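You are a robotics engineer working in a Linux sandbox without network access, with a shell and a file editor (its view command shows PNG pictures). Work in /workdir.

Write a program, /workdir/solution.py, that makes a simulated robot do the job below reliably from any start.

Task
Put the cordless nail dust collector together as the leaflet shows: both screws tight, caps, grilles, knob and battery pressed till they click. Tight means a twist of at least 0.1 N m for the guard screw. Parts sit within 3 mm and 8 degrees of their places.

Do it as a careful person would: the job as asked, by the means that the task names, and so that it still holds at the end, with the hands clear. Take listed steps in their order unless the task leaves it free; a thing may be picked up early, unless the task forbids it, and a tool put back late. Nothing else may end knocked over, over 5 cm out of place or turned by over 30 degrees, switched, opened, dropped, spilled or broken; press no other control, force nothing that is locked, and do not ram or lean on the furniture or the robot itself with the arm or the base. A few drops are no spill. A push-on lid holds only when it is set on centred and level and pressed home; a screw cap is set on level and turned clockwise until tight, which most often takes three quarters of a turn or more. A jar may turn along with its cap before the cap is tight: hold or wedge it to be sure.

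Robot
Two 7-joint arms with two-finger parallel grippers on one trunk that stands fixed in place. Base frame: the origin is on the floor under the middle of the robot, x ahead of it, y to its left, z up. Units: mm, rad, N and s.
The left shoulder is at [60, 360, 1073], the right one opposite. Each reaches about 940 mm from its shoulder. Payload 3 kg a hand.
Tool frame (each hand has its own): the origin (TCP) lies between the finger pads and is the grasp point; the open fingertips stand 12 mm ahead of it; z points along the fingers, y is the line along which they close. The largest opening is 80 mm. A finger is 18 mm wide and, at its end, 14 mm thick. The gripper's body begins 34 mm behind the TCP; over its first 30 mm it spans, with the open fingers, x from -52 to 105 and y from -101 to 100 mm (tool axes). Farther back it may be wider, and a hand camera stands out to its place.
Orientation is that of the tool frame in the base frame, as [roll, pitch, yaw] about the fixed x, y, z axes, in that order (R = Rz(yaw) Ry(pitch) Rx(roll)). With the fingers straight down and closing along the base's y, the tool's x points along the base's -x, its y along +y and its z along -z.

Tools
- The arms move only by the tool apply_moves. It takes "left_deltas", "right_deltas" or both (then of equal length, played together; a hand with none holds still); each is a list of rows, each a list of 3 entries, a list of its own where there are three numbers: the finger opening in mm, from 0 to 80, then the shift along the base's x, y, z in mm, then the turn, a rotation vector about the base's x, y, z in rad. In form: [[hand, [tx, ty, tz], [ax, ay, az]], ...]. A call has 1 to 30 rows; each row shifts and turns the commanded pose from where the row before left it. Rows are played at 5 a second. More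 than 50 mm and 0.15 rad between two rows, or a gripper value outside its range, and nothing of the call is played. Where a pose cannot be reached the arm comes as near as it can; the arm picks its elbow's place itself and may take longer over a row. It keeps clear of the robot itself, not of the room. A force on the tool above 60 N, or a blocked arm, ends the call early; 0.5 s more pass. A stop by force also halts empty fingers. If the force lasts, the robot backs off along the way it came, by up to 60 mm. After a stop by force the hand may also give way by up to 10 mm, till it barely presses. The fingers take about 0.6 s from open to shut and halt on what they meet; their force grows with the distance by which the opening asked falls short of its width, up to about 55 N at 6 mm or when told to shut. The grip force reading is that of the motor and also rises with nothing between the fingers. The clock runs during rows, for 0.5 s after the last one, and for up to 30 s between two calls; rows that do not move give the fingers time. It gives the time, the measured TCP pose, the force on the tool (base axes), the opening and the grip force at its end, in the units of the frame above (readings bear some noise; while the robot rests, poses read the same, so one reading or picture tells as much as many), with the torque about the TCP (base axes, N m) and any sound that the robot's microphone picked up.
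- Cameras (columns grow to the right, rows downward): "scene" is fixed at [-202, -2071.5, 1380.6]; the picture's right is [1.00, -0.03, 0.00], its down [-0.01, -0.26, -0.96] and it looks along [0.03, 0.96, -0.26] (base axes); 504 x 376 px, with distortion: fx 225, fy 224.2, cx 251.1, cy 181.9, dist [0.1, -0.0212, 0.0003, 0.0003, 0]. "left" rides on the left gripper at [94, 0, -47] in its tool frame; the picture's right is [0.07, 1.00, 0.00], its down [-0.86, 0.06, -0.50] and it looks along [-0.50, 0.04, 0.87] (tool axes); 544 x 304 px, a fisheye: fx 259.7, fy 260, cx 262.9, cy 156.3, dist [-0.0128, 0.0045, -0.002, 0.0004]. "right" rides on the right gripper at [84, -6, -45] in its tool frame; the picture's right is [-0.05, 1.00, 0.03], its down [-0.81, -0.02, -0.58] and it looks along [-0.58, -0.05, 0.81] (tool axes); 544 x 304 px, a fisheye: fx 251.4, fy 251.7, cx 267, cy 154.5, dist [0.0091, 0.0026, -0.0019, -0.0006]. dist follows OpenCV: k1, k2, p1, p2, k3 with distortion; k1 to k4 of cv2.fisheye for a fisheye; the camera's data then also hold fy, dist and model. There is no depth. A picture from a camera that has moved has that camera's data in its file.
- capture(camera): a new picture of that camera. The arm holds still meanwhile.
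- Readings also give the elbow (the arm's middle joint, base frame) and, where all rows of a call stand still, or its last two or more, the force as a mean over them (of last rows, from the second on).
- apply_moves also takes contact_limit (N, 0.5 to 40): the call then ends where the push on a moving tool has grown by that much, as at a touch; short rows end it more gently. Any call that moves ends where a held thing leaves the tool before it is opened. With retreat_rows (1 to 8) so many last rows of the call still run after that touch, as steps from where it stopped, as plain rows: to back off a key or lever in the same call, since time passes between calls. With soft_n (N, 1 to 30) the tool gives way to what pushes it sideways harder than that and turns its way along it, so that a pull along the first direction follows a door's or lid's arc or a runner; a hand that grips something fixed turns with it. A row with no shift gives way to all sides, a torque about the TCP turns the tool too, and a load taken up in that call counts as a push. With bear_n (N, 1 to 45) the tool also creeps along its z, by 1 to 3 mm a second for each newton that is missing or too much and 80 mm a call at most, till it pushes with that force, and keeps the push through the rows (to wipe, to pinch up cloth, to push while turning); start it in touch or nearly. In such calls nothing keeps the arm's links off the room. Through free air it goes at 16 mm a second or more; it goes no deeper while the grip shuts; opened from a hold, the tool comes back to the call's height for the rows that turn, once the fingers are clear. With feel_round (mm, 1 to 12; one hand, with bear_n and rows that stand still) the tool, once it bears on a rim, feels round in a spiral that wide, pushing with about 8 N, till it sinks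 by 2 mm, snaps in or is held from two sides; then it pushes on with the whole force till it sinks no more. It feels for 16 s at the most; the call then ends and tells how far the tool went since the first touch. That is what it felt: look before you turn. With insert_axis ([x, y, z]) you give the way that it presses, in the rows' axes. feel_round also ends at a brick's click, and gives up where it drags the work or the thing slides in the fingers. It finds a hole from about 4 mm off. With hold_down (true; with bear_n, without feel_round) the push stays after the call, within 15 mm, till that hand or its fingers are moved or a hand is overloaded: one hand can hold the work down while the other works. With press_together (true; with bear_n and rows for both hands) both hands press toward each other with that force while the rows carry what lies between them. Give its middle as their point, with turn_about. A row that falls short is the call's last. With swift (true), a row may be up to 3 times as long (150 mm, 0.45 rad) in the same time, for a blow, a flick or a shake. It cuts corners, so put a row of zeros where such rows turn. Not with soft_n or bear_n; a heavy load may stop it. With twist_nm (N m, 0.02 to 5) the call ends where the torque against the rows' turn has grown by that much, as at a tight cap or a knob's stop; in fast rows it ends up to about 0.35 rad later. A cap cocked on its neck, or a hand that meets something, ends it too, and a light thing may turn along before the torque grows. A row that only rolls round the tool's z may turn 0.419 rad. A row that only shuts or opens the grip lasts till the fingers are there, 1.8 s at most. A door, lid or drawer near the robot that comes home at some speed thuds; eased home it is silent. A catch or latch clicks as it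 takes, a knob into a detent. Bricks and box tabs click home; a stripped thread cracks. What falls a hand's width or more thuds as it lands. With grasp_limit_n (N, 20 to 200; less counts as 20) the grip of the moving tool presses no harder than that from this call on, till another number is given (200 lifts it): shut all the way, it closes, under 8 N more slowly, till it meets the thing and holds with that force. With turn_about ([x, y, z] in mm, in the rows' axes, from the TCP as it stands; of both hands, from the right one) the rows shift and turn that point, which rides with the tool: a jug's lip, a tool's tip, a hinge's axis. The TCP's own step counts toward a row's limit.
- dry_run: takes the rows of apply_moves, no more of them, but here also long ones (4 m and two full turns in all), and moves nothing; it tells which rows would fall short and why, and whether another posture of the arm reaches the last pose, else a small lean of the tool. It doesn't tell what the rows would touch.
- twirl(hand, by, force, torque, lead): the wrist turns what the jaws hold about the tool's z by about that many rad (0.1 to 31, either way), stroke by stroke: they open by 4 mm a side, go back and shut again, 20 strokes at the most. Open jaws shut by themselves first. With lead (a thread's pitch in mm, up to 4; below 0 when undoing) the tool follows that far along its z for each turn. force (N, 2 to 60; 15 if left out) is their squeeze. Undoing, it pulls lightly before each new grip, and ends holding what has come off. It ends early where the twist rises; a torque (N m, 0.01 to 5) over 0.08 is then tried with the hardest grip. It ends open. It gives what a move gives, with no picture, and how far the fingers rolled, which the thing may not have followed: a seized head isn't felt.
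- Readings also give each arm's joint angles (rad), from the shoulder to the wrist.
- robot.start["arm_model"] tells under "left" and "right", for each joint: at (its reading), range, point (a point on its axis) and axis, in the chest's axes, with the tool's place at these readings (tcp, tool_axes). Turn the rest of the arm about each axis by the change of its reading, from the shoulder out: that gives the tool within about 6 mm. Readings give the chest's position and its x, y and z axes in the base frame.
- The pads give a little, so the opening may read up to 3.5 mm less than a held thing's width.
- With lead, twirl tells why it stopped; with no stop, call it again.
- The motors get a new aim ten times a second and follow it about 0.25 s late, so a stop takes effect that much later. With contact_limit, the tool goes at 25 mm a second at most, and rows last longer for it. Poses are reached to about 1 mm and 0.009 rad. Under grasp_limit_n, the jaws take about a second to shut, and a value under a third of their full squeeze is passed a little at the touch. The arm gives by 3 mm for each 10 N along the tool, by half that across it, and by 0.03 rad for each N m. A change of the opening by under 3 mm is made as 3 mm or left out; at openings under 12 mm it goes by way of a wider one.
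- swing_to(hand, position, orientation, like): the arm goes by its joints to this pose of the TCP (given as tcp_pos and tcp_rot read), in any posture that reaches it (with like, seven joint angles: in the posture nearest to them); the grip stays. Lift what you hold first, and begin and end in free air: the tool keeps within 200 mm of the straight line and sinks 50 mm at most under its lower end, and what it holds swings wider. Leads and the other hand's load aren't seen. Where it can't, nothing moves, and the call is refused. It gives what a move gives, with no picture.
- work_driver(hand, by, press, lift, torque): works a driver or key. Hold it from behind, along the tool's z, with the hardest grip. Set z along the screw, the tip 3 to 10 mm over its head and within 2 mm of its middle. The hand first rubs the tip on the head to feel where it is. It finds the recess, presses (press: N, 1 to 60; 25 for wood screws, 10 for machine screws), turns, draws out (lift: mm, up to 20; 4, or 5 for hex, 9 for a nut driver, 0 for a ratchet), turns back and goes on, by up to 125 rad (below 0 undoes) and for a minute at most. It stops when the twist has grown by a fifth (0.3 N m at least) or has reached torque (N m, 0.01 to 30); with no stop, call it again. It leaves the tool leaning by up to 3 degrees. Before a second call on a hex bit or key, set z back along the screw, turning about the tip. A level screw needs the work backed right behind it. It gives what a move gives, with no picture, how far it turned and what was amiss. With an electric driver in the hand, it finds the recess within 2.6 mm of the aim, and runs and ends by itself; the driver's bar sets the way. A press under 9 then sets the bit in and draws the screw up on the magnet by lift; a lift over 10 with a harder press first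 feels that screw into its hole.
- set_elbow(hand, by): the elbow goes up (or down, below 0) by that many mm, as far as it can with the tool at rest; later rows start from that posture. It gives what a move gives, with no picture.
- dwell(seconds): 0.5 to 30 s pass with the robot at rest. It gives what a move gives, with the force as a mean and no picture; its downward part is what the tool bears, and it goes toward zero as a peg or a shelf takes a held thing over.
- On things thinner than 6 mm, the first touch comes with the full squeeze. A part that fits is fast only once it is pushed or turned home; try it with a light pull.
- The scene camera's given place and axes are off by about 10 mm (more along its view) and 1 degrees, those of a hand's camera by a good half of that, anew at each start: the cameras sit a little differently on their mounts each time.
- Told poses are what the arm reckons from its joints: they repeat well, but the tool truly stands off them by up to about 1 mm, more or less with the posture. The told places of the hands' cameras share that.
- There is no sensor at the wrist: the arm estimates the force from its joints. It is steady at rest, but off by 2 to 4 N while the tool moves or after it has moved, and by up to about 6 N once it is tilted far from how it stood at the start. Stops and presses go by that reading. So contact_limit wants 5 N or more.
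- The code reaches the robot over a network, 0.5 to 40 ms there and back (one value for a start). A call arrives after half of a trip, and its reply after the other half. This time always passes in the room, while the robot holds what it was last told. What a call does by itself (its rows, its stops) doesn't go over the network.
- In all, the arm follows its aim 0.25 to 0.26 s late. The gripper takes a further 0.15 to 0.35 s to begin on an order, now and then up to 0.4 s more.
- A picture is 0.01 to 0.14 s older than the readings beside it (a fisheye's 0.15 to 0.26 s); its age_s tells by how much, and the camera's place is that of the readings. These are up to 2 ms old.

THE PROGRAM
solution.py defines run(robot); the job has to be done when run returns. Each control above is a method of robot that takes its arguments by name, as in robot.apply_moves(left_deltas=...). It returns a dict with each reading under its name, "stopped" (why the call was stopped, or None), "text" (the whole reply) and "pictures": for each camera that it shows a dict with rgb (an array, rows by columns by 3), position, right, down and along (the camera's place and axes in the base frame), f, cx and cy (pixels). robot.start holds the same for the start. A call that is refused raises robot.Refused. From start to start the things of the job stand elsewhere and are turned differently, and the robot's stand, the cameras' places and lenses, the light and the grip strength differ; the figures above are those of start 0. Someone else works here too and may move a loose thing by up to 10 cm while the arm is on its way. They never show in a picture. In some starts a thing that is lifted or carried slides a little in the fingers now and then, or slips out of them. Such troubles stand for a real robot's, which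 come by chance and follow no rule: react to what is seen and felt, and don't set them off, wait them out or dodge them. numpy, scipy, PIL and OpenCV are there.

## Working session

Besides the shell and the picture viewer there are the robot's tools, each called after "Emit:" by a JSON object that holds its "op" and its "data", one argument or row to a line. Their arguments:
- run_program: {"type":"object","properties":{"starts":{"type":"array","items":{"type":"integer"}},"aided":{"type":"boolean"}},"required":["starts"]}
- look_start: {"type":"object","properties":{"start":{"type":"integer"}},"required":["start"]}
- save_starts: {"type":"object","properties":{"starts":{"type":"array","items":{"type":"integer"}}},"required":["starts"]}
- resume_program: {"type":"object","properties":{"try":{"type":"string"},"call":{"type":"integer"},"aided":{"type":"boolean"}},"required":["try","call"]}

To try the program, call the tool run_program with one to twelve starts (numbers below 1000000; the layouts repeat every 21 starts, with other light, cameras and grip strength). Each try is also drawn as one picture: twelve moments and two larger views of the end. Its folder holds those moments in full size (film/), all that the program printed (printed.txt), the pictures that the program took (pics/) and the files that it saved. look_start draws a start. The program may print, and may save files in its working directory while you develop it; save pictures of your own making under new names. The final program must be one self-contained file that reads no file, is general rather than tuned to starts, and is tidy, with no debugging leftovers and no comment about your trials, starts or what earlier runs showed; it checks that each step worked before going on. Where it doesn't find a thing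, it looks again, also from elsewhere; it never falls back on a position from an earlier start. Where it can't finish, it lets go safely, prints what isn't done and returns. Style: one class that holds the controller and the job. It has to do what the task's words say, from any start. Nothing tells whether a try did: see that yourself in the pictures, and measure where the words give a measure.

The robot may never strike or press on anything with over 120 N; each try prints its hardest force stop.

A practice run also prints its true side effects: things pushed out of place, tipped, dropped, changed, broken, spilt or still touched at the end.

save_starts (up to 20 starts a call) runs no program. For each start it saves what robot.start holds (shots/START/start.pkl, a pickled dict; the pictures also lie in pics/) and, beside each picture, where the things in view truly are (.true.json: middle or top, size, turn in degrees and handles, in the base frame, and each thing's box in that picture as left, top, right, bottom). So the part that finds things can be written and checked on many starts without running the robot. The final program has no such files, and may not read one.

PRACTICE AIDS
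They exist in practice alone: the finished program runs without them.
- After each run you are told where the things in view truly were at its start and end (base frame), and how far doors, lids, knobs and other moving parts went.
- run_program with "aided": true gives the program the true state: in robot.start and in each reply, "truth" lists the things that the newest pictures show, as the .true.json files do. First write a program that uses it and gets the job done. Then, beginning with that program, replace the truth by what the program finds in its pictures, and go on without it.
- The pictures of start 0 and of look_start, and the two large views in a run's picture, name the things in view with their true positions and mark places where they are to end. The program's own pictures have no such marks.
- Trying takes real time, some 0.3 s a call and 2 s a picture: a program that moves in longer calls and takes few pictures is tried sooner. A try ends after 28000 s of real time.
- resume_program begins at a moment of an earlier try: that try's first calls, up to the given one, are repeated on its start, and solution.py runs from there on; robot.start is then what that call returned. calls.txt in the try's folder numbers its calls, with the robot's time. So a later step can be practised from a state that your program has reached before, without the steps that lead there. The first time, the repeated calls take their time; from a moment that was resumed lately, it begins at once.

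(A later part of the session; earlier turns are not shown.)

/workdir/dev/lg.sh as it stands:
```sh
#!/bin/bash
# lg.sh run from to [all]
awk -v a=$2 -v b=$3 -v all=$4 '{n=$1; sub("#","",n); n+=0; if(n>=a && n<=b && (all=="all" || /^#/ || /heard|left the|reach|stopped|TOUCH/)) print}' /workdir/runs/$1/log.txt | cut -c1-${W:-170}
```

View /workdir/runs/048_start28/film.png

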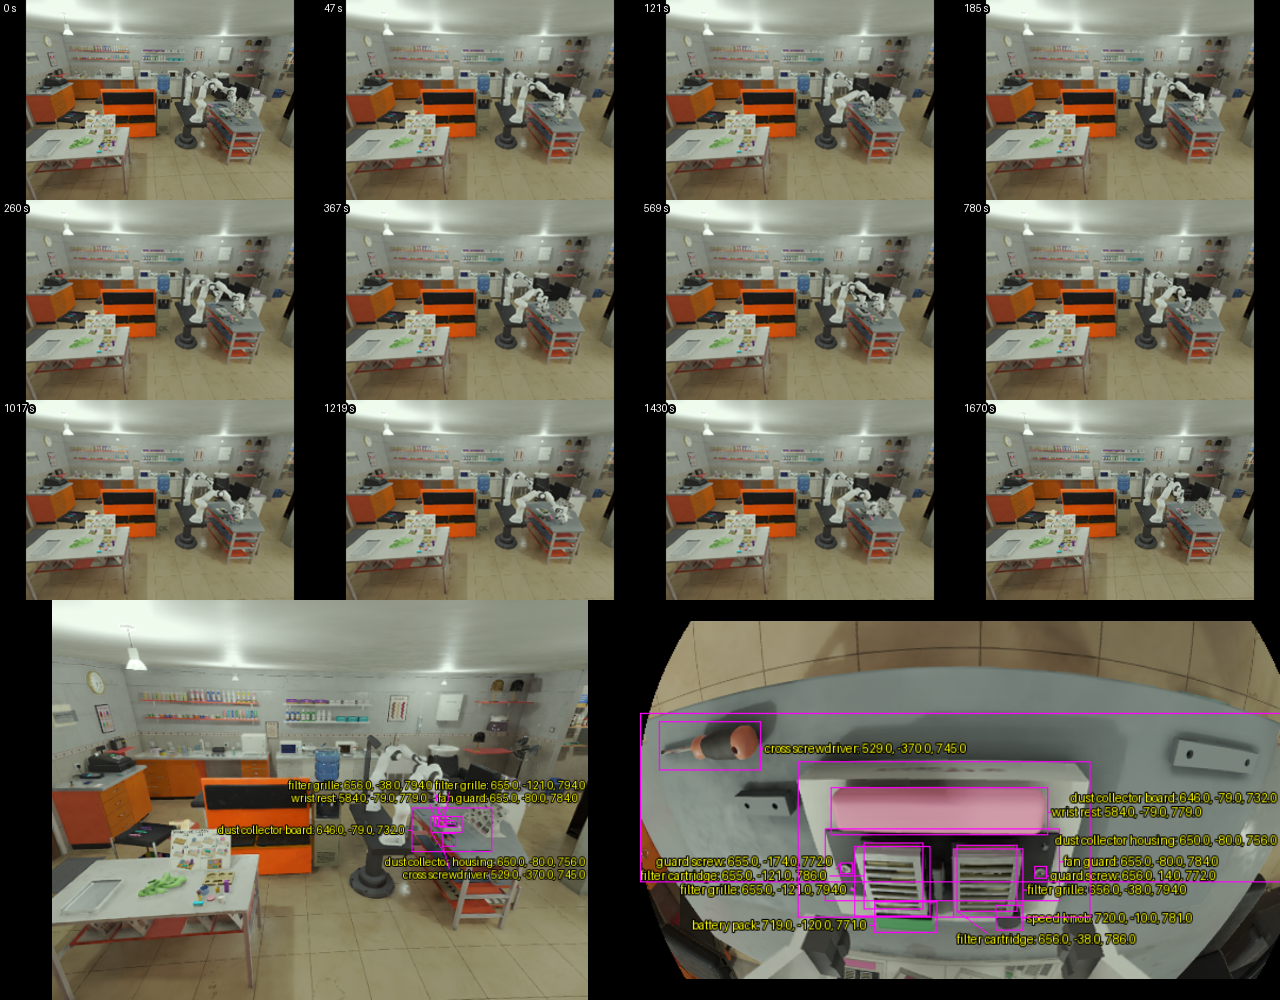

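```bash
cd /workdir && W=170 dev/lg.sh 048_start28 56 83 all | cut -c1-170; cat dev/wrap.py | head -80; grep -n "818\|819\|820" runs/048_start28/calls.txt | cut -c1-600 | head
```

```text
  56 r n10 t175/448 [ 752.7 -313.6  784.9] F [ 0. -0. -1.] M0.10 w33.6/52 
  57 r n5 t176/450 [ 752.2 -314.3  761.5] F [-0.  1.  0.] M0.08 w33.6/50 conta=8 
  58 r n4 t178/453 [ 751.9 -314.5  757.8] F [-0.  0.  4.] M0.13 w33.6/51 conta=6 
  59 r n2 t179/457 [ 751.9 -314.4  755.9] F [ 0.  1. -0.] M0.00 w41.6/0 
  60 r n2 t180/459 [ 751.9 -314.4  756. ] F [ 0.  1. -0.] M0.00 w41.6/0 
  61 r n2 t181/460 [ 752.2 -313.7  780.1] F [-1.  0. -1.] M-0.16 w41.6/0 
  62 r n16 t185/463 [ 599.9 -519.5 1009.9] F [ 0. -0. -1.] M-0.18 w41.6/0 
  63 l n14 t189/467 [646.4 169.7 785.1] F [ 1. -1. -1.] M0.03 w0.0/39 
  64 l n9 t191/468 [645.7 169.8 744.7] F [ 2. -0. -1.] M0.07 w0.0/40 conta=8 
  65 r n12 t194/471 [ 706.4 -326.7  785.1] F [-1.  1. -1.] M0.01 w0.0/39 
  66 r n9 t197/473 [ 706.5 -327.3  744.7] F [ 0. -1.  1.] M0.06 w0.0/38 conta=8 
  67 l n5 t198/478 [633.8 169.9 744.9] F [22. -4. -9.] M0.08 w0.0/39 
  68 l n3 t199/484 [624.9 170.9 745.7] F [26. -1. -8.] M-0.09 w0.0/39 
  69 l n3 t200/491 [615.2 170.8 746.4] F [25. -1. -8.] M-0.04 w0.0/39 
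  70 l n3 t202/497 [601.7 170.5 747. ] F [16.  0. -6.] M-0.08 w0.0/39 
  71 l n3 t203/503 [593.5 171.2 747.5] F [20.  2. -4.] M-0.08 w0.0/39 
  72 l n4 t204/510 [580.2 172.1 747.4] F [19.  3. -3.] M-0.03 w0.0/39 
  73 l n3 t205/517 [571.2 170.8 747.5] F [20. -0. -3.] M-0.02 w0.0/39 
  74 l n1 t206/520 [571.2 170.9 747.6] F [26. -1. -6.] M-0.02 w0.0/38 
  75 l n1 t207/523 [571.1 170.9 747.6] F [30. -2. -7.] M-0.03 w0.0/39 
  76 l n1 t207/528 [564.9 170.8 747.7] F [21. -2. -5.] M0.05 w0.0/39 
  77 l n1 t208/531 [569.  170.6 747.7] F [ 2. -0. -2.] M0.00 w0.0/39 
  78 l n4 t209/534 [568.9 170.5 797.8] F [ 1.  0. -1.] M-0.14 w0.0/40 
  79 l n14 t213/537 [ 599.7  519.7 1010.1] F [ 1. -1. -1.] M-0.02 w0.0/39 
  80 r n10 t216/539 [ 547.3 -149.   932.3] F [ 0. -1. -1.] M-0.07 w80.0/0 
  82 r n7 t218/542 [548.1 -59.5 932. ] F [ 0. -1. -1.] M-0.06 w80.0/0 
#83 housing 5 0.87 [ 2.2 -0.3 -0.3 -0.   0.  -0.1] housing@[650. -80. 756.] err[ 0.2 -1.   0.3] t0/0
#83 slid -74.98
#83 ===== make room
#83 hemmed? battery 0.06 0.06
#83 hemmed? filter 0.00 0.04
#83 hemmed? screw 5.27 5.32
#83 hemmed? screw 1.03 1.03
#83 ===== fit fan 1
#83 plan fan 0.46 left 3 direct <[616. 318. 753.] [-10.  -3.] -72> <[ 654. -120.  765.] [-8. -6.] -50>
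#83 plan fan 0.46 left 3 direct <[635. 224. 753.] [-9. -4.] -69> <[ 654. -120.  765.] [-8. -6.] -50>

# ======================= DEV WRAPPER
import pickle, time, os, traceback
np.set_printoptions(precision=1, suppress=True, linewidth=200)
cv2.setNumThreads(1)
KINDS = {k.name: k for k in (FAN, CAP, GUARD, SCREW, FILTER, GRILLE, BATTERY, KNOB, REST, DRIVER)}
NAMES={'fan':'fan wheel','cap':'hub cap','guard':'fan guard','screw':'guard screw','filter':'filter cartridge','grille':'filter grille','battery':'battery pack','knob':'speed knob','rest':'wrist rest','driver':'cross screwdriver','housing':'dust collector housing','board':'dust collector board','leaflet':'dust collector leaflet'}
STD=('time_s','left_tcp','right_tcp','left_ft','right_ft','left_mom','right_mom','left_wid','right_wid','left_grip','right_grip','left_joint','right_joint','left_elbow','right_elbow','chest','left joints allow','right joints allow','left_mean','right_mean')
DEV = Record(log=None, calls=0, truth=[], t0=time.time(), sim=0, pic=None)
class Pk(pickle.Pickler):
    def persistent_id(s, o):
        if isinstance(o, Record) and KINDS.get(getattr(o, 'name', None)) is o: return o.name
class Up(pickle.Unpickler):
    def persistent_load(s, n): return KINDS[n]
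def dump(o, f):
    with open(f, 'wb') as h: Pk(h).dump(o)
def undump(f): return Up(open(f, 'rb')).load()
def fmt(a):
    if isinstance(a, (float, np.floating)): return '%.2f' % a
    if isinstance(a, np.ndarray) and a.shape == (4, 4): return '<%s %s %.0f>' % (a[:3, 3].round(), lean_and_yaw(a)[0][:2].round(), lean_and_yaw(a)[1])
    if isinstance(a, Record): return getattr(a, 'name', None) or (a.kind.name if hasattr(a, 'kind') else '.')
    return str(a)
def versus(name, pose, truth=None):
    c = carry(pose, SHAPES[name].middle); T = [t for t in (truth or DEV.truth) if t['name'] == NAMES[name]]
    if not T: return '%s@%s t%.0f' % (name, c, angle_between(pose[:3, 2], Z))
    t = min(T, key=lambda t: length(c - t['centre']))
    return '%s@%s err%s t%.0f/%d' % (name, c.round(), c - t['centre'], angle_between(pose[:3, 2], Z), t['tilt'])
def note(*a, **k):
    if DEV.log: print('#%d' % DEV.calls, *map(fmt, a), *[versus(n, p) for n, p in k.items()], file=DEV.log, flush=True)
class Proxy:
    def __init__(s, robot): s.r = robot; s.start = robot.start; s.Refused = robot.Refused
    def __getattr__(s, name):
        def call(**k):
            t = time.time(); o = getattr(s.r, name)(**k); DEV.calls += 1
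            if name == 'capture':
                DEV.truth = o.get('truth') or []; DEV.pic = dict(o['pictures'][k['camera']])
            elif name != 'dry_run':
                h = k.get('hand') or ('left' if 'left_deltas' in k else 'right'); DEV.sim = o['time_s']
                txt = '|'.join(l for l in o['text'].split('\n') if not l.startswith(STD))
                txt = re.sub(r'stopped in row (\d+).*?the force on the tool changed[^|]*', r'TOUCH\1', txt); txt = re.sub(r'stops so far[^|]*', '', txt)
                print('  %d %s%s n%d t%.0f/%.0f' % (DEV.calls, h[0], '' if name == 'apply_moves' else ' ' + name, len(k.get(h + '_deltas', ())), o['time_s'], time.time() - DEV.t0), np.array(o[h + '_tcp_pos']), 'F', np.array(o[h + '_ft_force']).round(), 'M%.2f' % o[h + '_moment'][2],
                      'w%.1f/%.0f' % (o[h + '_width'], o[h + '_grip_force']), *['%s=%s' % (a[:5], b) for a, b in k.items() if np.isscalar(b) and a != 'hand'], txt[:260], file=DEV.log, flush=True)
            return o
        return call
def pack(v): return dict(vars(altered(v, image=v.image.astype(np.uint8), grain=None, glint=None, screens=None, colour=None)), opening=v.opening)
def unpack(d):
    v = Record(**{**d, **layers(d['image'].astype(np.float32)), 'screens': [(fingers(d['opening']), d['tool'])]}); del v.colour
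    return v
_look = Assembler.look
def look(self, hand):
    v = _look(self, hand); v.opening = float(self.read(hand, 'width')); v.truth = DEV.truth; v.call = DEV.calls; v.hand = hand.name
    dump((pack(v), state(self)), 'v%04d.pk' % DEV.calls); return v
Assembler.look = look
def state(self): return {k: v for k, v in vars(self).items() if k not in ('robot', 'map', 'views')}
def checkpoint(self, tag):
    dump(state(self), 'ck%04d.pk' % DEV.calls); note('=====', tag)
def restore(f, robot=None):
    a = Assembler.__new__(Assembler); vars(a).update(undump(f) if isinstance(f, str) else f); a.robot = robot; a.map = Record(key=None); a.views = []
    vars(a).setdefault('places', {}); [vars(p).setdefault(k, False) for p in a.parts for k in ('tight','missed')]
    return a
def run(robot):
    DEV.log = open('log.txt', 'w')
    if RESUME and robot.start.get('time_s', 9) > 1:
        C = [(restore('/workdir/runs/%s/ck%04d.pk' % r, Proxy(robot)), r) for r in RESUME]
        a, r = min(C, key=lambda c: sum(length(np.subtract(c[0].reading[k], robot.start[k])) for k in ('left_tcp_pos', 'right_tcp_pos') if k in robot.start)); DEV.calls = r[1]; note('resumed', r)
    else: a = Assembler(Proxy(robot))
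    try: MAIN(a)
    except Exception: print(traceback.format_exc()[-600:]); note(traceback.format_exc())
    print('sim %.0f real %.0f cpu %.0f calls %d rss %d' % (DEV.sim, time.time() - DEV.t0, time.process_time(), DEV.calls, __import__('resource').getrusage(0).ru_maxrss // 1024))
RESUME = None
def MAIN(a): a.work()
416:416 819.1 s apply_moves
818:818 1477.5 s apply_moves
819:819 1478.6 s apply_moves
820:820 1479.3 s apply_moves
```

```bash
cd /workdir && for r in runs/04[5-8]_start*; do n=$(grep -n "===== push the board back" $r/log.txt | head -1 | cut -d: -f1); if [ -n "$n" ]; then echo $r $(grep "slid -" $r/log.txt | head -1) $(tail -n +$n $r/log.txt | head -40 | grep " l n" | grep -o "F \[[^]]*\]" | sed 's/F \[ *//' | awk '{printf "%s ", $1}'); fi; done
```

```text
runs/045_start15 #56 slid -90.31 0. -0. -4. -0. 0. 1.
runs/045_start17 #68 slid -70.91 1. 2. -5. 1. -0. 2.
runs/045_start19 #116 slid -90.25 -0. -0. -10. 2. 1. 0.
runs/045_start3 #56 slid -89.60 -1. -0. -13. -1. 1. 0.
runs/046_start11 #56 slid -87.37 -1. -1. -13. -1. -0. -0.
runs/046_start13 #56 slid -89.12 0. -0. -9. 1. 1. 1.
runs/046_start14 #57 slid -88.70 -1. -1. -10. -1. -1. -1.
runs/046_start18 0.
runs/046_start42
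runs/046_start5 #56 slid -90.81 1. 0. -12. 1. 1. 0.
runs/047_start22 #76 slid -91.91 -0. -1. -7. 0. -0. -0.
runs/047_start23 #71 slid -88.43 0. 1. -1. -2. -16. 0. -0. -1.
runs/047_start24 #56 slid -88.60 -2. -1. -9. -3. -1. -2.
runs/047_start25 #94 slid -88.01 -1. 1. -13. 0. 1. 0.
runs/047_start27 #57 slid -112.36 -0. -3. -3. 0. 1. -2.
runs/047_start28 #115 slid -65.45 3. 1. -6. -5. 1. 2. 2. 1. 2. 2. 1. 3. 2. 2. -4. -5. 2. 2. 1.
runs/047_start29 #56 slid -70.88 -0. -0. -13. -0. 1. 0.
runs/048_start28 #83 slid -74.98 2. 2. -25. -48. -50. 2. 2. 2. 1. 2. 2. 2. 2. 2. 2. -24. -45. 3. 3. 3.
runs/048_start30
runs/048_start31 #63 slid -90.01 2. 2. -29. -12. -12. -22. -29. -9. -24. -10. -24. -19. 2. 1. -1.
runs/048_start37 #86 slid -112.70 0. -0. -9. -26. -27. -24. -23. -12. -23. -25. -18. -20. -19. 0. 0. 0.
runs/048_start38 #60 slid -70.41 2. 1. -3. -4. -4. -4. -8. 2. 1. 2.
```

```bash
cd /workdir && W=190 dev/lg.sh 048_start33 0 160 | grep -i "screw\|SETBACK\|slid\|draw" | cut -c1-190; echo ...; W=190 dev/lg.sh 048_start33 375 520 | grep -i "screw\|SETBACK\|slid\|draw\|board"
```

```text
#34 find screw
#38 inspect 0.69 screw@[ 597. -238.  736.] err[-0.3 -0.5 -0.1] t74/74
#44 inspect 0.23 screw@[ 568. -106.  736.] err[-29.  130.6  -0.1] t74/74
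#50 inspect 0.24 screw@[ 584. -227.  736.] err[-13.3  10.3  -0.1] t74/74
#56 inspect 0.31 screw@[ 512. -149.  724.] err[-84.9  87.7 -12.1] t74/74
#60 inspect 0.24 screw@[ 573. -106.  724.] err[-23.9 131.1 -12.1] t74/74
#65 inspect 0.22 screw@[858. 325. 729.] err[260.8 561.7  -6.8] t28/74
#69 inspect 0.20 screw@[855. 330. 736.] err[257.5 567.1  -0.2] t74/74
#74 inspect 0.20 screw@[ 573. -100.  724.] err[-23.9 137.1 -12.1] t74/74
#79 inspect 0.22 screw@[913. 508. 724.] err[316.1 744.7 -12.1] t74/74
#85 inspect 0.31 screw@[578.5 199.9 723.9] t74
#85 SETBACK a screw is nowhere to be seen
#107 find screw
#111 inspect 0.66 screw@[ 598. -238.  736.] err[ 0.5 -0.6 -0.1] t74/74
#117 inspect 0.50 screw@[ 697. -583.  724.] err[-0.2 -0.1 -0.2] t74/74
#121 inspect 0.23 screw@[ 574. -105.  724.] err[-23.3 132.3 -12.1] t74/74
#126 inspect 0.25 screw@[911. 505. 724.] err[314.2 742.2 -12.1] t74/74
#130 inspect 0.24 screw@[ 584. -227.  736.] err[-13.1  10.3  -0.1] t74/74
#136 inspect 0.25 screw@[ 512. -150.  724.] err[-84.7  86.5 -12.1] t74/74
#140 inspect 0.16 screw@[580. -87. 726.] err[-16.9 149.8 -10.3] t53/74
#144 inspect 0.21 screw@[ 574. -107.  724.] err[-23.4 130.1 -12.1] t74/74
#149 inspect 0.24 screw@[862. 324. 729.] err[264.7 561.2  -6.5] t43/74
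#154 inspect 0.08 screw@[ 626. -523.  742.] err[-71.   60.2  17.8] t21/74
#154 ===== draw the board nearer
#154 draw 90 [13.5 15.9 12.6 10.2  9.6  9.6 12.2 14.9]
...
#381 ===== fit screw 2
#385 inspect 0.38 screw@[ 697. -583.  724.] err[-0.2 -0.1 -0.1] t74/74
#385 SETBACK it is no longer there
#406 board board@[ 648.1 -114.6  733.9] t0
#406 find screw
#411 inspect 0.34 screw@[ 697. -584.  724.] err[ 0.2 -0.5 -0.1] t74/74
#415 inspect 0.41 screw@[ 697. -580.  727.] err[0.1 3.5 3.4] t180/74
#419 inspect 0.52 screw@[ 698. -583.  724.] err[ 1.  -0.5 -0.1] t74/74
#424 inspect 0.19 screw@[515. 395. 724.] err[-143.3  415.1  -50.1] t74/0
#428 inspect 0.19 screw@[503. 442. 727.] err[-194.3 1025.5    3.4] t180/74
#432 inspect 0.16 screw@[488. 340. 727.] err[-208.6  923.4    3.4] t180/74
#436 inspect 0.19 screw@[498. 457. 727.] err[-198.7 1039.8    3.4] t180/74
#440 inspect 0.29 screw@[495. 472. 724.] err[-202.  1055.    -0.1] t74/74
#445 inspect 0 screw@[643. -52. 785.] err[-15.5 -32.   11.4] t0/0
#449 inspect 0.38 screw@[ 698. -583.  724.] err[ 1.  -0.1 -0.1] t74/74
#449 SETBACK it is no longer there
#470 board board@[ 648.1 -114.8  733.9] t0
#470 find screw
#475 inspect 0.37 screw@[ 697. -583.  724.] err[-0.2 -0.5 -0.1] t74/74
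#479 inspect 0.45 screw@[ 697. -580.  727.] err[0.1 3.3 3.4] t180/74
#483 inspect 0.51 screw@[ 697. -584.  724.] err[ 0.1 -1.1 -0.1] t74/74
#488 inspect 0.19 screw@[516. 331. 724.] err[-141.9  351.2  -50.1] t74/0
#492 inspect 0.18 screw@[511. 405. 724.] err[-146.7  424.6  -50.1] t74/0
#496 inspect 0.18 screw@[469. 463. 727.] err[-227.7 1045.9    3.4] t180/74
#501 inspect 0 screw@[644. -52. 785.] err[-14.2 -32.2  11.4] t0/0
#505 inspect 0.80 screw@[637. -84. 796.] err[-21.2 -64.2  22. ] t20/0
#509 inspect 0.78 screw@[639. -77. 785.] err[-18.9 -56.6  10.7] t42/0
#509 plan screw 0.49 right 0 direct <[636. -66. 797.] [-40. -14.] 108> <[ 660. -207.  798.] [ 0. -0.] 60>
#511 pick screw right <[636. -66. 797.] [-40. -14.] 108> 0.89 48 [-0.8  0.4  0. ] screw@[639. -77. 785.] err[-57.9 506.4  60.7] t42/74
#515 SETBACK the grip missed
```

```bash
cd /workdir && W=190 dev/lg.sh 048_start36 310 410 | grep -i "screw\|SETBACK\|slid\|draw\|board\|heard"; cat src/c_finding.py
```

```text
#322 ===== fit screw 2
#327 inspect 0.65 screw@[ 644. -374.  727.] err[-0.2 -1.  -0.3] t74/74
#327 plan screw 12.05 right 28 [  32. -352.  -40.] <[ 642. -372.  735.] [-0.  0.] -105> <[ 749. -394.  735.] [ 0. -0.] 65>
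#329 pick screw right <[ 642. -372.  735.] [-0.  0.] -105> 0.56 70 [-0.4  1.6  0. ] screw@[ 644. -374.  727.] err[-0.2 -1.  -0.3] t74/74
#333 SETBACK it slipped out of the fingers
#354 board board@[674.2 -38.6 724.8] t0
#354 find screw
#359 inspect 0.59 screw@[ 717. -395.  730.] err[ 0.3 -0.1  0.3] t180/180
#363 inspect 0.54 screw@[ 717. -394.  730.] err[0.3 0.6 0.3] t180/180
#363 plan screw 13.73 right 84 [ -56. -375.  -33.] <[ 713. -400.  739.] [ 36. -32.] -132> <[ 657. -416.  738.] [28.  2.] 95>
#365 pick screw right <[ 713. -400.  739.] [ 36. -32.] -132> 0.69 69 [ 0.4 -0.4  0. ] screw@[ 717. -394.  730.] err[0.3 0.6 0.3] t180/180
#369 SETBACK the grip missed
#390 board board@[674.2 -38.5 724.8] t0
#390 find screw
#395 inspect 0.62 screw@[ 722. -391.  730.] err[-0.2  0.1  0.3] t180/180
#399 inspect 0.54 screw@[ 721. -390.  730.] err[-1.3  0.9  0.3] t180/180
#399 plan screw 13.78 right 82 [ -56. -375.  -31.] <[ 716. -393.  739.] [ 22. -31.] -144> <[ 657. -415.  739.] [28.  3.] 95>
#402 pick screw right <[ 716. -393.  739.] [ 22. -31.] -144> 0.62 75 [ 1.2 -0.4  0. ] screw@[ 721. -390.  730.] err[-1.3  0.9  0.3] t180/180
#406 SETBACK the grip missed


# ---------------------------------------------------------------- the parts
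# Heights are measured from the housing's top. A part's own frame stands at its foot, turned as when assembled.

BOARD, TABLE = -42., -54.
UPRIGHT, ON_SIDE, UPSIDE_DOWN = (turn(Y, a) for a in (0, 90, 180))


def kind_of_part(name, seats, entry, breadth, tint=None, attitudes=(UPRIGHT,), turned=False, clicks=False):
    """entry: how far above its seat the part begins to fit. tint: its hue and saturation. turned: it is round."""
    form = SHAPES[name]
    return Record(name=name, form=form, seats=[shift(*seat) for seat in seats], entry=entry, breadth=breadth, tint=tint,
                  attitudes=attitudes, turned=turned, clicks=clicks, small=form.radius < 20, height=form.hull[:, 2].max(),
                  spins=np.array([turn(Z, a) for a in range(0, 360, 10 if turned else 180)]))


ANY_WAY_UP = (UPRIGHT, ON_SIDE, UPSIDE_DOWN)
FAN = kind_of_part('fan', [(5, -41, -30), (5, 41, -30)], 24, 60, (-150, .45), turned=True)
CAP = kind_of_part('cap', [(5, -41, -11.5), (5, 41, -11.5)], 5.5, 17, (-2, .8), ANY_WAY_UP, turned=True, clicks=True)
GUARD = kind_of_part('guard', [(5, 0, 0)], 7, 86)
SCREW = kind_of_part('screw', [(5, 94, 0), (5, -94, 0)], 4, 11, None, (turn(Y, 74), UPSIDE_DOWN), turned=True)
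FILTER = kind_of_part('filter', [(5, 41, 4), (5, -41, 4)], 6, 50, (41, .22))
GRILLE = kind_of_part('grille', [(5, 41, 17), (5, -41, 17)], 7, 50, clicks=True)
BATTERY = kind_of_part('battery', [(69, -40, -24)], 24, 40, (135, .25), (UPRIGHT, ON_SIDE), clicks=True)
KNOB = kind_of_part('knob', [(69, 70, 1.7)], 9.5, 26, None, ANY_WAY_UP, turned=True, clicks=True)
REST = kind_of_part('rest', [(-66, 0, -9)], 9, 34, (-15, .25), [turn(Y, a) for a in (0, 34, -34, 90, -90)])
DRIVER = kind_of_part('driver', [], 0, 26, (28, .6), [turn(Y, 87.6)], turned=True)


# ---------------------------------------------------------------- finding the parts

PLAN_CELL = 1.5
PLAN = lattice(spread(270, PLAN_CELL) + 40, spread(600, PLAN_CELL), [BOARD + 4]).reshape(361, 801, 3)


def find_housing(view, level):
    """The housing in a picture from high above."""
    poses = [shift(x, y, level) @ turn(Z, yaw) for x in (690, 770) for y in spread(200, 80) + view.camera[1, 3]
             for yaw in spread(14, 2)]
    poses = sweep([view], SHAPES['housing'], poses, lattice(spread(40, 3), spread(40, 3), [0]), 4)
    return best_fit([view], SHAPES['housing'], poses, (20, 20, 20, .5, .5, 5), reaches=(6, 4, 2.5, 1.5))


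def find_leaflet(views, housing):
    """The leaflet's pose. It leans back behind the board, whose edge must not be taken for its foot."""
    screens = [(SHAPES['housing'], housing), (shape(filling(0, 0, 165, 450, TABLE, BOARD + 3)), housing)]
    poses = [housing @ shift(200, y, -50) @ turn(Z, yaw) @ turn(Y, -55) for y in spread(140, 70) for yaw in spread(16, 2)]
    poses = sweep(views, SHAPES['leaflet'], poses, lattice(spread(32, 2), spread(36, 3), [0]), 6, screens)
    return best_fit(views, SHAPES['leaflet'], poses, (10, 10, .3, .1, .1, 3), screens=screens).pose


def levelled(pose):
    return shift(*pose[:3, 3]) @ turn(Z, np.degrees(np.arctan2(pose[1, 0], pose[0, 0])))


def colours(view, board, things):
    """The view's colours as logarithms, measured against the board's grey."""
    if not hasattr(view, 'colour'):
        points = carry(board, lattice(spread(150, 8), spread(430, 8), [BOARD]))
        pixels, colour = project(view, points), np.log(blur(view.image, .7) + 8)
        bare = in_sight(view, points) & (sample(cover(view, things, 2), pixels) == 0)
        view.colour = colour - np.median(sample(colour, pixels)[bare] if bare.sum() > 20 else colour.reshape(-1, 3), 0)
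    return view.colour


def likeness(kind, colour):
    """From 0 to 1: how much the colours are that of the kind of part."""
    chroma = colour @ np.exp(2j * np.pi * np.arange(3) / 3).astype(np.complex64)
    if kind.tint is None:
        return np.clip(2 - np.abs(chroma) / .15, 0, 1) * (np.clip(-colour.mean(-1), 0, 1) if kind is GUARD else 1)
    chroma = chroma * np.exp(-1j * np.radians(kind.tint[0])) / kind.tint[1]
    return np.clip(chroma.real - 1.3 * np.abs(chroma.imag), 0, 1) * np.clip(3.2 - chroma.real, 0, 1)


def cue(kind, colour, free):
    """A map that peaks where a part of the kind may lie, from colours laid out on the board's plane."""
    size, light, match = kind.breadth / PLAN_CELL, colour.mean(-1), likeness(kind, colour) * free
    if kind.tint or kind is GUARD:
        return blur(match, .3 * size) - cv2.blur(match, (int(2.5 * size),) * 2)
    across, down = np.gradient(light)
    grain = (across + 1j * down) ** 2 * match
    if kind is KNOB:
        grain /= np.abs(grain) + 4e-4
        offsets = lattice(spread(13, 1), spread(13, 1)).reshape(27, 27, 2) @ (1, 1j)
        ring = np.exp(2j * np.angle(offsets) - (np.abs(offsets) - size / 2) ** 2 / 2) / (8 * size)
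        roundness = cv2.filter2D(grain.real, -1, ring.real) + cv2.filter2D(grain.imag, -1, ring.imag)
        return blur(cv2.dilate(np.maximum(roundness, 0) ** 2, disc(2)), 1.5) * match
    striped = np.hypot(blur(grain.real, .3 * size), blur(grain.imag, .3 * size))
    if kind is GRILLE:
        return 4 * np.sqrt(striped)
    speckled = np.sqrt(np.maximum(blur(np.abs(grain), .3 * size) - 1.1 * striped, 0))
    return 6 * np.sqrt(speckled * blur(cv2.morphologyEx(light, cv2.MORPH_TOPHAT, disc(4)) * free, .3 * size))


def likely_spots(kind, views, board, things, area, count):
    """The most promising places for a part of the kind within an area of the plan, apart from the things known."""
    total, weights = np.zeros((2,) + PLAN.shape[:2])
    points = carry(board, PLAN)
    things = [(form, pose) for form, pose in things if kind.small or form is not SHAPES['blocks']]
    for view in views:
        pixels, ray = project(view, points), view.camera[:3, 3] - points
        free = in_picture(view, pixels) & (sample(cover(view, [*things, *view.screens], 2), pixels) == 0)
        weight = (ray[..., 2] * 9e4 / length(ray) ** 3) ** 2 * blur(free, .15 * min(kind.breadth, 30)) ** 6
        total += weight * cue(kind, sample(colours(view, board, things), pixels), free)
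        weights += weight
    merit = total / (weights + .05) * area
    spots, least = [], max(.08, .25 * merit.max())
    while len(spots) < count and merit.max() > least:
        peak, cut = np.unravel_index(merit.argmax(), merit.shape), .45 * merit.max()
        around = length(points - points[peak]) < 1.6 * kind.form.radius
        labels = cv2.connectedComponents((around & (merit > cut)).astype(np.uint8))[1]
        blob = labels == labels[peak]
        spots.append(np.average(points[blob], 0, merit[blob] - cut * (kind.form.radius < 60)))
        merit[blob | (length(points - spots[-1]) < min(1.2 * kind.form.radius + 4, 2 * kind.breadth))] = 0
    return spots


def best_views(views, point, count, things=()):
    seeing = [v for v in views if in_sight(v, point + lattice(*[spread(6, 6)] * 3), things).mean() > .3]
    return sorted(seeing, key=lambda v: length(v.camera[:3, 3] - point))[:count]


def nearby(things, point, distance):
    return [(form, pose) for form, pose in things if length(carry(pose, form.hull) - point).min() < distance]


def purity(kind, views, pose):
    """From 0 to 1: how well the colours inside the part's outline suit its kind."""
    values = np.concatenate([likeness(kind, v.colour[cover(v, [(kind.form, pose)]) > 0]) for v in views])
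    return values.sum() / (len(values) + 5)


def resting(form, pose, spot, level):
    """The pose moved so that the shape's middle is over the spot and its lowest point at the level."""
    return shift(*(spot - carry(pose, form.middle))[:2], level - carry(pose, form.hull)[:, 2].min()) @ pose


def lies(form, attitude, yaws, terrain, spot):
    """The poses in which the shape comes to rest near the spot when it is let down in the attitude."""
    around = spread(form.radius + 16, 3)
    count = 6 * (np.ptp(headroom(terrain, 0, spot + lattice(around, around, [0]))) > 3)
    angles = np.minimum(9, 800 / np.ptp(carry(attitude, form.hull), axis=0)[1::-1])
    tilts = np.array([twist([0, 0, 0, *steps * angles, 0]) for steps in lattice(spread(count, 1), spread(count, 1))])
    places, found = cells(spot + lattice(spread(16, 8), spread(16, 8), [0])) - cells(spot), {}
    for yaw in yaws:
        poses = turn(Z, yaw) @ tilts @ attitude @ shift(*-form.middle)
        points = spot + carry_each(poses, form.sparse)[:, None]
        falls = (np.float32(points[..., 2]) - terrain[0].take(cells(points) + places[:, None], mode='clip')).min(-1)
        for place, lowest in enumerate((carry_each(poses, form.balance[None])[..., 2] - falls).argmin(0)):
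            for tilt in (lowest, len(tilts) // 2):
                found[yaw, tilt, round(falls[tilt, place] / 4)] = shift(*spot - falls[tilt, place] * Z) @ poses[tilt]
    return list(found.values())


def examine(kind, views, board, things, terrain, spot, span):
    """The best fit of a part of the kind within the span of the spot, over all the ways in which it can lie."""
    form, views = kind.form, best_views(views, spot + 12 * Z * (not kind.small), 5, things)
    for view in views:
        colours(view, board, things)
    things, fits = nearby(things, spot, form.radius + 60), []
    if form.shiny:
        metal = [thing for thing in things if thing[0] is DRIVER.form]
        beside = [thing for thing in things if not hidden(*thing, spot, spot[None] - 50 * Z).any()]
        views = [altered(v, glint=v.glint * (cover(v, metal, 11) + cover(v, beside, 2) == 0)) for v in views]
    shifts = lattice(*[spread(span, .6 + .018 * form.radius)] * 2, [0])
    freedom = (4, 4, .7, .5, .5, 10) if kind.small else (4, 4, 3, 5, 5, 6)
    for attitude in kind.attitudes if views else []:
        yaws = np.arange(0, 360 if kind.turned else 180, min(15, 300 / form.radius))
        poses = lies(form, attitude, [0] if kind.turned and abs(attitude[2, 2]) > .99 else yaws, terrain, spot)
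        if kind in (GUARD, REST):
            poses = sorted(poses, key=lambda pose: -purity(kind, views[:2], pose))[:16 + len(poses) // 12]
        fits.append(best_fit(views, form, sweep(views[:3], form, poses, shifts, 2 + len(poses) // 60, things), freedom, screens=things))
    fits = [fit for fit in fits if purity(kind, views[:3], fit.pose) > (.12 if kind is DRIVER else .3)
            and all(inside(*thing, carry(fit.pose, (form.sparse + form.balance) / 2)).mean() < .2 for thing in things)]
    return max(fits, key=lambda fit: fit.evidence, default=Record(pose=shift(*spot), share=0, evidence=-np.inf))


def fit_in_seat(kind, views, seat, things):
    """The fit of a part that is in the seat, or on its way into it."""
    depth = kind.entry / 2
    return follow(views, kind.form, shift(0, 0, depth) @ seat, (1, 1, depth), [0], (.7, .7, 1, 1, 1, 1), things)


def settled(kind, pose, board):
    """The pose set exactly on the board or the table, if it nearly rests there."""
    ups = np.array([(attitude @ spin)[2, :3] for attitude in kind.attitudes for spin in kind.spins]) @ pose[:3, :3].T
    up = ups[ups[:, 2].argmax()]
    upright = turn(unit(np.cross(up, Z)), angle_between(up, Z)) @ pose
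    for level in (BOARD, TABLE):
        exact = resting(kind.form, upright, carry(pose, kind.form.middle), board[2, 3] + level)
        if length(carry(exact, kind.form.hull) - carry(pose, kind.form.hull)).max() < 3.5 + kind.form.radius / 80:
            return exact
    return pose


def label_up(views, pose, things):
    """The battery's pose, turned end for end if its lettering is not at the top."""
    lettering = 0
    for view, face in itertools.product(views, BOTH):
        ends = [carry(pose, lattice([10 * face], spread(22, .5), 23 + end * np.arange(9, 19, .5))) for end in BOTH]
        ray = view.camera[:3, 3] - pose[:3, 3]
        facing = face * unit(ray) @ pose[:3, 0]
        if facing > .3 and all(in_sight(view, end[::37], things).all() for end in ends):
            top, bottom = (sample(view.image, project(view, end))[:, 0].std() for end in ends)
            lettering += facing * (top - bottom)
    return pose if lettering >= 0 else pose @ shift(0, 0, 46) @ turn(X, 180)
```

```bash
cd /workdir && cat dev/t40.py; ls runs/048_start33/v038*.pk runs/048_start33/v041*.pk runs/048_start33/v050*.pk; W=150 dev/lg.sh 048_start36 327 334 all;  W=150 dev/lg.sh 048_start36 363 370 all; W=150 dev/lg.sh 048_start36 399 406 all
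```

```text
"""zoomed views of a part: run:kind:call,call ..."""
exec(open('/workdir/dev/off.py').read())
ims=[]
for s in sys.argv[1:]:
    d,k,cs=s.split(':'); cs=list(map(int,cs.split(',')))
    l=[l for l in open('runs/%s/log.txt'%d) if l.startswith('#%d '%cs[1]) and k+'@' in l][0]; c=np.array(re.search(k+r'@\[([^]]*)\]',l)[1].split(),float)
    for n in cs:
        v,a=view(d,n); ims.append(overlay(v,SHAPES[k],shift(*c-SHAPES[k].middle),250,max(60,2.5*SHAPES[k].radius),'%s %d'%(d,n),dots=False))
show(tile(ims,6))
runs/048_start33/v0383.pk
runs/048_start33/v0385.pk
runs/048_start33/v0387.pk
runs/048_start33/v0389.pk
runs/048_start33/v0411.pk
runs/048_start33/v0413.pk
runs/048_start33/v0415.pk
runs/048_start33/v0417.pk
runs/048_start33/v0419.pk
runs/048_start33/v0501.pk
runs/048_start33/v0503.pk
runs/048_start33/v0505.pk
runs/048_start33/v0507.pk
runs/048_start33/v0509.pk
#327 inspect 0.65 screw@[ 644. -374.  727.] err[-0.2 -1.  -0.3] t74/74
#327 plan screw 12.05 right 28 [  32. -352.  -40.] <[ 642. -372.  735.] [-0.  0.] -105> <[ 749. -394.  735.] [ 0. -0.] 65>
  328 r n22 t723/1395 [ 641.7 -372.1  766.7] F [-1. -0. -0.] M-0.20 w23.5/0 
#329 pick screw right <[ 642. -372.  735.] [-0.  0.] -105> 0.56 70 [-0.4  1.6  0. ] screw@[ 644. -374.  727.] err[-0.2 -1.  -0.3] t74/74
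  330 r n7 t725/1397 [ 641.9 -371.9  735.3] F [-1.  0. -1.] M-0.08 w23.5/0 conta=8 
  331 r n2 t726/1400 [ 641.9 -372.   735.2] F [-1.  0. -1.] M-0.08 w14.5/40 grasp=200 
  332 r n3 t727/1402 [ 642.  -371.6  758.9] F [ 0.  1. -1.] M-0.15 w14.5/40 
  333 r n30 t732/1409 [ 727.4 -389.5  761.9] F [-1.  1. -1.] M-0.18 w0.0/28 stopped in row 23 (right hand): the held thing left the tool; the commande
#333 SETBACK it slipped out of the fingers
  334 r n10 t735/1411 [ 615.6 -405.1  919.8] F [ 1.  1. -1.] M-0.22 w79.8/0 
#363 inspect 0.54 screw@[ 717. -394.  730.] err[0.3 0.6 0.3] t180/180
#363 plan screw 13.73 right 84 [ -56. -375.  -33.] <[ 713. -400.  739.] [ 36. -32.] -132> <[ 657. -416.  738.] [28.  2.] 95>
  364 r n18 t827/1572 [ 712.7 -399.8  770.9] F [-2.  0. -1.] M-0.12 w18.6/0 
#365 pick screw right <[ 713. -400.  739.] [ 36. -32.] -132> 0.69 69 [ 0.4 -0.4  0. ] screw@[ 717. -394.  730.] err[0.3 0.6 0.3] t180/180
  366 r n7 t829/1575 [ 713.  -399.5  738.2] F [-1.  2. -1.] M0.04 w18.6/0 conta=8 
  367 r n2 t830/1576 [ 713.  -399.4  738.2] F [-1.  1. -1.] M0.04 w3.2/40 grasp=200 
  368 r n2 t831/1578 [ 712.9 -400.2  738. ] F [-1.  2. -1.] M-0.08 w16.2/0 
  369 r n2 t832/1579 [ 712.6 -399.7  761.9] F [-1.  1. -3.] M0.04 w16.2/0 
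#369 SETBACK the grip missed
  370 r n27 t838/1583 [ 616.  -405.2  919.3] F [ 0.  1. -1.] M-0.17 w79.8/0 
#399 inspect 0.54 screw@[ 721. -390.  730.] err[-1.3  0.9  0.3] t180/180
#399 plan screw 13.78 right 82 [ -56. -375.  -31.] <[ 716. -393.  739.] [ 22. -31.] -144> <[ 657. -415.  739.] [28.  3.] 95>
  400 r n30 t930/1737 [ 719.2 -411.8  812.2] F [-1.  0.  0.] M-0.23 w19.4/0 
  401 r n15 t933/1739 [ 715.7 -393.4  770.7] F [-2.  1. -2.] M-0.14 w19.4/0 
#402 pick screw right <[ 716. -393.  739.] [ 22. -31.] -144> 0.62 75 [ 1.2 -0.4  0. ] screw@[ 721. -390.  730.] err[-1.3  0.9  0.3] t180/180
  403 r n7 t935/1742 [ 716.  -393.   738.8] F [-2.  2. -0.] M-0.25 w19.4/0 conta=8 
  404 r n2 t936/1745 [ 715.9 -392.9  739. ] F [-2.  2.  0.] M-0.25 w3.2/40 grasp=200 
  405 r n2 t938/1747 [ 715.9 -392.9  739. ] F [-2.  2. -0.] M-0.26 w16.2/0 
  406 r n2 t938/1748 [ 716.  -393.8  762.6] F [-2.  2. -0.] M-0.19 w16.2/0 
#406 SETBACK the grip missed
#406 ===== halt
```

```bash
cd /workdir && cat src/b_vision.py
```

```text
# ---------------------------------------------------------------- pictures

def blur(image, sigma):
    return cv2.GaussianBlur(np.asarray(image, np.float32), (0, 0), sigma)


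def disc(radius):
    return cv2.getStructuringElement(cv2.MORPH_ELLIPSE, (2 * radius + 1,) * 2)


def layers(image):
    """The picture, how its edges run at each pixel, and how much each pixel glints."""
    smooth = blur(16 * np.sqrt(image + 8), .6)
    across, down = (cv2.Scharr(smooth, -1, *order) / 32 for order in ((1, 0), (0, 1)))
    xx, yy, xy = dot(across, across), dot(down, down), dot(across, down)
    peaks = cv2.morphologyEx(blur(np.log(image.mean(-1) + 8), .5), cv2.MORPH_TOPHAT, disc(3))
    return dict(image=image, grain=np.dstack([xx - yy, 2 * xy]) / (xx + yy + 16)[..., None], glint=peaks / (peaks + .15))


def told_pose(picture):
    pose = shift(*picture['position'])
    pose[:3, :3] = Rotation.from_matrix(np.array([picture[k] for k in ('right', 'down', 'along')]).T).as_matrix()
    return pose


def make_view(picture, hand, opening):
    """A picture with its lens, its camera's pose, and the fingers that stand before the camera."""
    told = shift(*hand.offset) @ told_pose(picture)
    tool = told @ inverse(hand.mount)
    return Record(**layers(np.asarray(picture['rgb'], np.float32)), told=told, camera=told @ hand.correction,
                  tool=tool, screens=[(fingers(opening), tool)],
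                  focus=np.array([picture['f'], picture['fy']]), centre=np.array([picture['cx'], picture['cy']]),
                  distortion=np.r_[picture['dist'][::-1], 1])


def project(view, points, camera=None):
    local = carry(inverse(view.camera if camera is None else camera), points)
    off_axis = np.hypot(local[..., 0], local[..., 1]) + 1e-9
    angle = np.arctan2(off_axis, local[..., 2])
    radius = angle * np.polyval(view.distortion, np.minimum(angle, 1.2) ** 2)
    return view.centre + view.focus * local[..., :2] * (radius / off_axis)[..., None]


def sample(image, pixels, smoothness=cv2.INTER_LINEAR):
    pixels = np.asarray(pixels, np.float32)
    grid = pixels.reshape(len(pixels), -1, 2)
    values = cv2.remap(image, grid, None, smoothness, borderMode=cv2.BORDER_REPLICATE)
    return values.reshape(pixels.shape[:-1] + image.shape[2:])


def in_picture(view, pixels):
    size = np.array(view.image.shape[1::-1])
    return (pixels > 3).all(-1) & (pixels < size - 4).all(-1) & (length(pixels - view.centre) < .47 * size[0])


def in_sight(view, points, screens=()):
    seen = in_picture(view, project(view, points))
    for form, pose in (*view.screens, *screens):
        seen[seen] = ~hidden(form, pose, view.camera[:3, 3], points[seen]).any(-1)
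    return seen


def cover(view, things, border=0):
    """The pixels that the things fill, with a border in pixels."""
    mask = np.zeros(view.image.shape[:2], np.uint8)
    for form, pose in things:
        for solid in form.solids:
            corners = np.clip(project(view, carry(pose, solid.hull)), -2000, 2000)
            cv2.fillConvexPoly(mask, cv2.convexHull(corners.round().astype(np.int32)), 1)
    return cv2.dilate(mask, disc(border))


def outline(view, form, pose, screens=()):
    """The shape's visible edge samples: places in its own frame, and their normals in the picture."""
    edges = form.edges
    place, run, first, second, rounding = edges[:, :3], edges[:, 3:6], edges[:, 6:9], edges[:, 9:12], edges[:, 12]
    to_eye = carry(inverse(pose), view.camera[:3, 3]) - place
    square = to_eye - run * dot(to_eye, run)[:, None]
    facing = np.sort([dot(unit(to_eye), first), dot(unit(to_eye), second)], axis=0)
    flank, crease = length(first) == 0, facing[0] > 0
    side = unit(np.cross(run, to_eye))
    side[dot(side, first + second) < 0] *= -1
    grazing = unit(side + unit(square) * (rounding / (length(square) + 1e-9))[:, None])
    place = place + rounding[:, None] * np.where(crease[:, None], unit(first + second), grazing)
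    seen = np.where(flank, length(square) > rounding + .1 * length(to_eye), facing[1] > .08 * (rounding <= 2))
    seen &= ~(crease & (rounding > 2))
    others = form.owner[seen, None] != np.arange(len(form.solids))
    seen[seen] = ~(hidden(form, pose, view.camera[:3, 3], carry(pose, place[seen])) & others).any(-1)
    seen[seen] = in_sight(view, carry(pose, place[seen]), screens)
    place, run = place[seen], run[seen]
    heading = unit(project(view, carry(pose, place + .1 * run)) - project(view, carry(pose, place)))
    return place, heading[:, ::-1] * (-1, 1)


def nearest_edges(view, pixels, normals, reach):
    """For each sample, how far along its normal the picture has an edge, and how clear that edge is."""
    steps = spread(reach + 1, .5)
    line = pixels[:, None] + normals[:, None] * steps[:, None]
    sideways = normals[:, None, ::-1] * (-.7, .7)
    profile = sum(sample(view.image, line + k * sideways, cv2.INTER_CUBIC) for k in (-1, 0, 1)) / 3
    slope = length(profile[:, 2:] - profile[:, :-2])
    before, here, after, steps = slope[:, :-2], slope[:, 1:-1], slope[:, 2:], steps[2:-2]
    merit = np.sqrt(here) * (here >= before) * (here >= after) * np.exp(-.7 * (steps / reach) ** 2)
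    best = np.arange(len(pixels)), merit.argmax(1)
    offset = steps[best[1]] + .25 * (before - after)[best] / ((before - 2 * here + after)[best] - 1e-6)
    contrast = here[best] * 8 / np.sqrt(np.abs(profile.mean((1, 2))) + 8)
    found = merit[best] > 0
    return offset * found, np.clip((contrast - 2.5) / 8, 0, 1) * found


def match_edges(views, form, pose, reach, screens=()):
    matches = []
    for view in views:
        place, normals = outline(view, form, pose, screens)
        if len(place):
            pixels = project(view, carry(pose, place))
            offset, weight = nearest_edges(view, pixels, normals, reach)
            matches.append(Record(view=view, place=place, normals=normals, offset=offset, weight=weight,
                                  pixels=pixels + normals * offset[:, None]))
    return matches


def misfit(match, pose, camera=None):
    return dot(project(match.view, carry(pose, match.place), camera) - match.pixels, match.normals) * match.weight


def agreement(view, pixels, normals):
    """From -1 to 1: how well the picture's edges at the pixels run as the normals ask."""
    doubled = np.stack([normals[:, 0] ** 2 - normals[:, 1] ** 2, 2 * normals[:, 0] * normals[:, 1]], -1)
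    return dot(sample(view.grain, pixels), doubled)


def merits(view, form, pose, shifts, screens):
    """How well the picture suits the shape at each shift of the pose. Shiny metal also shows by its glints."""
    place, normals = outline(view, form, pose, screens)
    if not len(place):
        return np.zeros(len(shifts))
    points = carry(pose, place)
    pixels = project(view, points)
    slopes = np.stack([project(view, points + axis) - pixels for axis in np.eye(3)])
    merit = (agreement(view, pixels + np.tensordot(shifts, slopes, 1), normals) - .2).sum(1)
    if form.shiny:
        inside = np.argwhere(cover(view, [(form, pose)]))[::2, ::-1]
        merit += 225 * sample(view.glint, inside + (shifts @ slopes.mean(1))[:, None]).mean(1)
    return merit


def sweep(views, form, poses, shifts, keep, screens=()):
    """Tries every pose at every shift and gives the few that suit the pictures best."""
    ranking = []
    for pose in poses:
        merit = sum(merits(view, form, pose, shifts, screens) for view in views)
        ranking.append((merit.max(), shift(*shifts[merit.argmax()]) @ pose))
    return [pose for _, pose in sorted(ranking, key=lambda entry: -entry[0])[:keep]]


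def fit_edges(views, form, posed, change, freedom, reaches, screens):
    for reach in reaches:
        matches = match_edges(views, form, posed(change), reach, screens)

        def errors(values):
            return np.concatenate([np.zeros(0)] + [misfit(m, posed(values)) for m in matches])

        for _ in range(3):
            error = errors(change)
            slopes = np.stack([(errors(change + step) - error) / .01 for step in np.eye(6) * .01], 1)
            trust, prior = 1 / (.35 + (2.5 * error / reach) ** 2), 1 / freedom ** 2
            change = change - np.linalg.solve(slopes.T * trust @ slopes + np.diag(prior),
                                              slopes.T * trust @ error + prior * change)
    support = extent = 0
    for m in match_edges(views, form, posed(change), 2, screens):
        room = 1 / np.exp(-cdist(m.pixels, m.pixels, 'sqeuclidean') / 3).sum(1)
        support += room @ (np.exp(-m.offset ** 2 / 1.5) * np.sqrt(m.weight) * (agreement(m.view, m.pixels, m.normals) > .25))
        extent += room.sum()
    return Record(pose=posed(change), extent=extent, share=support / (extent + 3), evidence=(support - .3 * extent) / np.sqrt(extent + 10))


def fit_glints(views, form, posed, change, freedom, screens):
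    """Fits a screw. On its head it fills fewer pixels, which flatters its glints, so that counts for less."""
    moves = lattice(*[spread(f, .4) if f > .9 else [0] for f in freedom[:3]], [0], [0], [0])
    shifts = moves[:, :3] @ [(posed(step) - posed(0 * step))[:3, 3] for step in np.eye(6)[:3]]
    fits = []
    for turned in lattice([0], [0], [0], *[spread(1.5 * f, 4) for f in freedom[3:]]) + change:
        merit = sum(merits(view, form, posed(turned), shifts, screens) for view in views) - 2 * length((turned + moves) / freedom) ** 2
        fits.append((merit.max(), posed(turned + moves[merit.argmax()])))
    merit, pose = max(fits, key=lambda fit: fit[0])
    counts = [len(outline(view, form, pose, screens)[0]) for view in views]
    return Record(pose=pose, extent=sum(counts), share=merit / 100 / max(np.count_nonzero(counts), 1),
                  evidence=merit * (1 + .14 * min(pose[2, 2], 0)))


def refine(views, form, pose, freedom, reaches=(4, 2.5, 1.5), screens=(), axes=np.eye(4), expected=None):
    """Fits the shape to the pictures.

    freedom says how far the pose is likely to stand off the expected one, along and about the axes.
    The result holds the pose, the extent of its visible edges, the share of them that the pictures
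    bear out, and the evidence for it.
    """
    expected, freedom = pose if expected is None else expected, np.array(freedom, float)
    pivot = axes.copy()
    pivot[:3, 3] = carry(expected, form.middle)
    rest = inverse(pivot) @ expected
    change = untwist(inverse(pivot) @ pose @ inverse(rest))

    def posed(values):
        return pivot @ twist(values) @ rest

    if form.shiny:
        return fit_glints(views, form, posed, change, freedom, screens)
    return fit_edges(views, form, posed, change, freedom, reaches, screens)


def best_fit(views, form, poses, freedom, **options):
    return max((refine(views, form, pose, freedom, **options) for pose in poses), key=lambda fit: fit.evidence)


def follow(views, form, pose, spans, angles, freedom, screens=()):
    """Fits a shape that may have moved by the spans, and turned about the vertical by one of the angles."""
    middle, near = carry(pose, form.middle), np.minimum(spans, 36)
    poses = [shift(*middle + place) @ turn(Z, angle) @ shift(*-middle) @ pose
             for angle in angles for place in lattice(*[spread(span, 70) for span in spans])]
    shifts = lattice(*[spread(span, max(near.max() / 24, .5)) for span in near])
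    return best_fit(views, form, [pose] + sweep(views, form, poses, shifts, 2, screens), freedom, screens=screens)


def calibrate(views, housing, level=None):
    """The housing's pose, and the error of the camera's told pose, from pictures of one open hand.

    The housing, seen from several sides, gives the camera's turn; the finger pads give its place.
    level is the height of the housing's top, where it has been felt.
    """
    form, pads, values = SHAPES['housing'], SHAPES['pads'], np.zeros(10)
    bare = [altered(v, screens=[], camera=inverse(v.tool) @ v.told) for v in views]
    mount, guess, on_pads = bare[0].camera, housing, []

    def unpack(v):
        return guess @ twist(np.r_[v[6:9], 0, 0, v[9]]), twist(v[:6])

    def errors(v):
        pose, fix = unpack(v)
        return np.concatenate([misfit(m, pose, m.view.told @ fix) for m in on_housing]
                              + [misfit(m, np.eye(4), mount @ fix) for m in on_pads]
                              + [v * .01, np.full(3000, pose[2, 3] - level if level else 0) * .3])

    on_housing = []
    for view in views:
        poses = sweep([view], form, [housing @ turn(Z, a) for a in spread(2, 1)],
                      lattice(spread(30, 1.5), spread(30, 1.5), spread(18, 6)), 2)
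        alone = best_fit([view], form, poses, (20, 20, 20, 3, 3, 3), reaches=(6, 4, 2.5, 1.5))
        on_housing += match_edges([view], form, alone.pose, 1.5) if alone.share > .4 else []
    for step, reach in enumerate((3, 2, 1.5, 1.5, 1.5)):
        values = least_squares(errors, values, loss='cauchy' if step else 'soft_l1', f_scale=reach / 3).x
        housing, correction = unpack(values)
        for view, own in zip(views, bare):
            view.camera, own.camera = view.told @ correction, mount @ correction
        on_housing = match_edges(views, form, housing, reach)
        if step == 1:
            poses = sweep(bare, pads, [np.eye(4)], lattice(*[spread(5, .7)] * 3), 1)
            seen = best_fit(bare, pads, poses, (9, 9, 9, .01, .01, .01))
            on_pads = match_edges(bare, pads, seen.pose, 1.5) if seen.share > .35 else []
    return housing, correction
```

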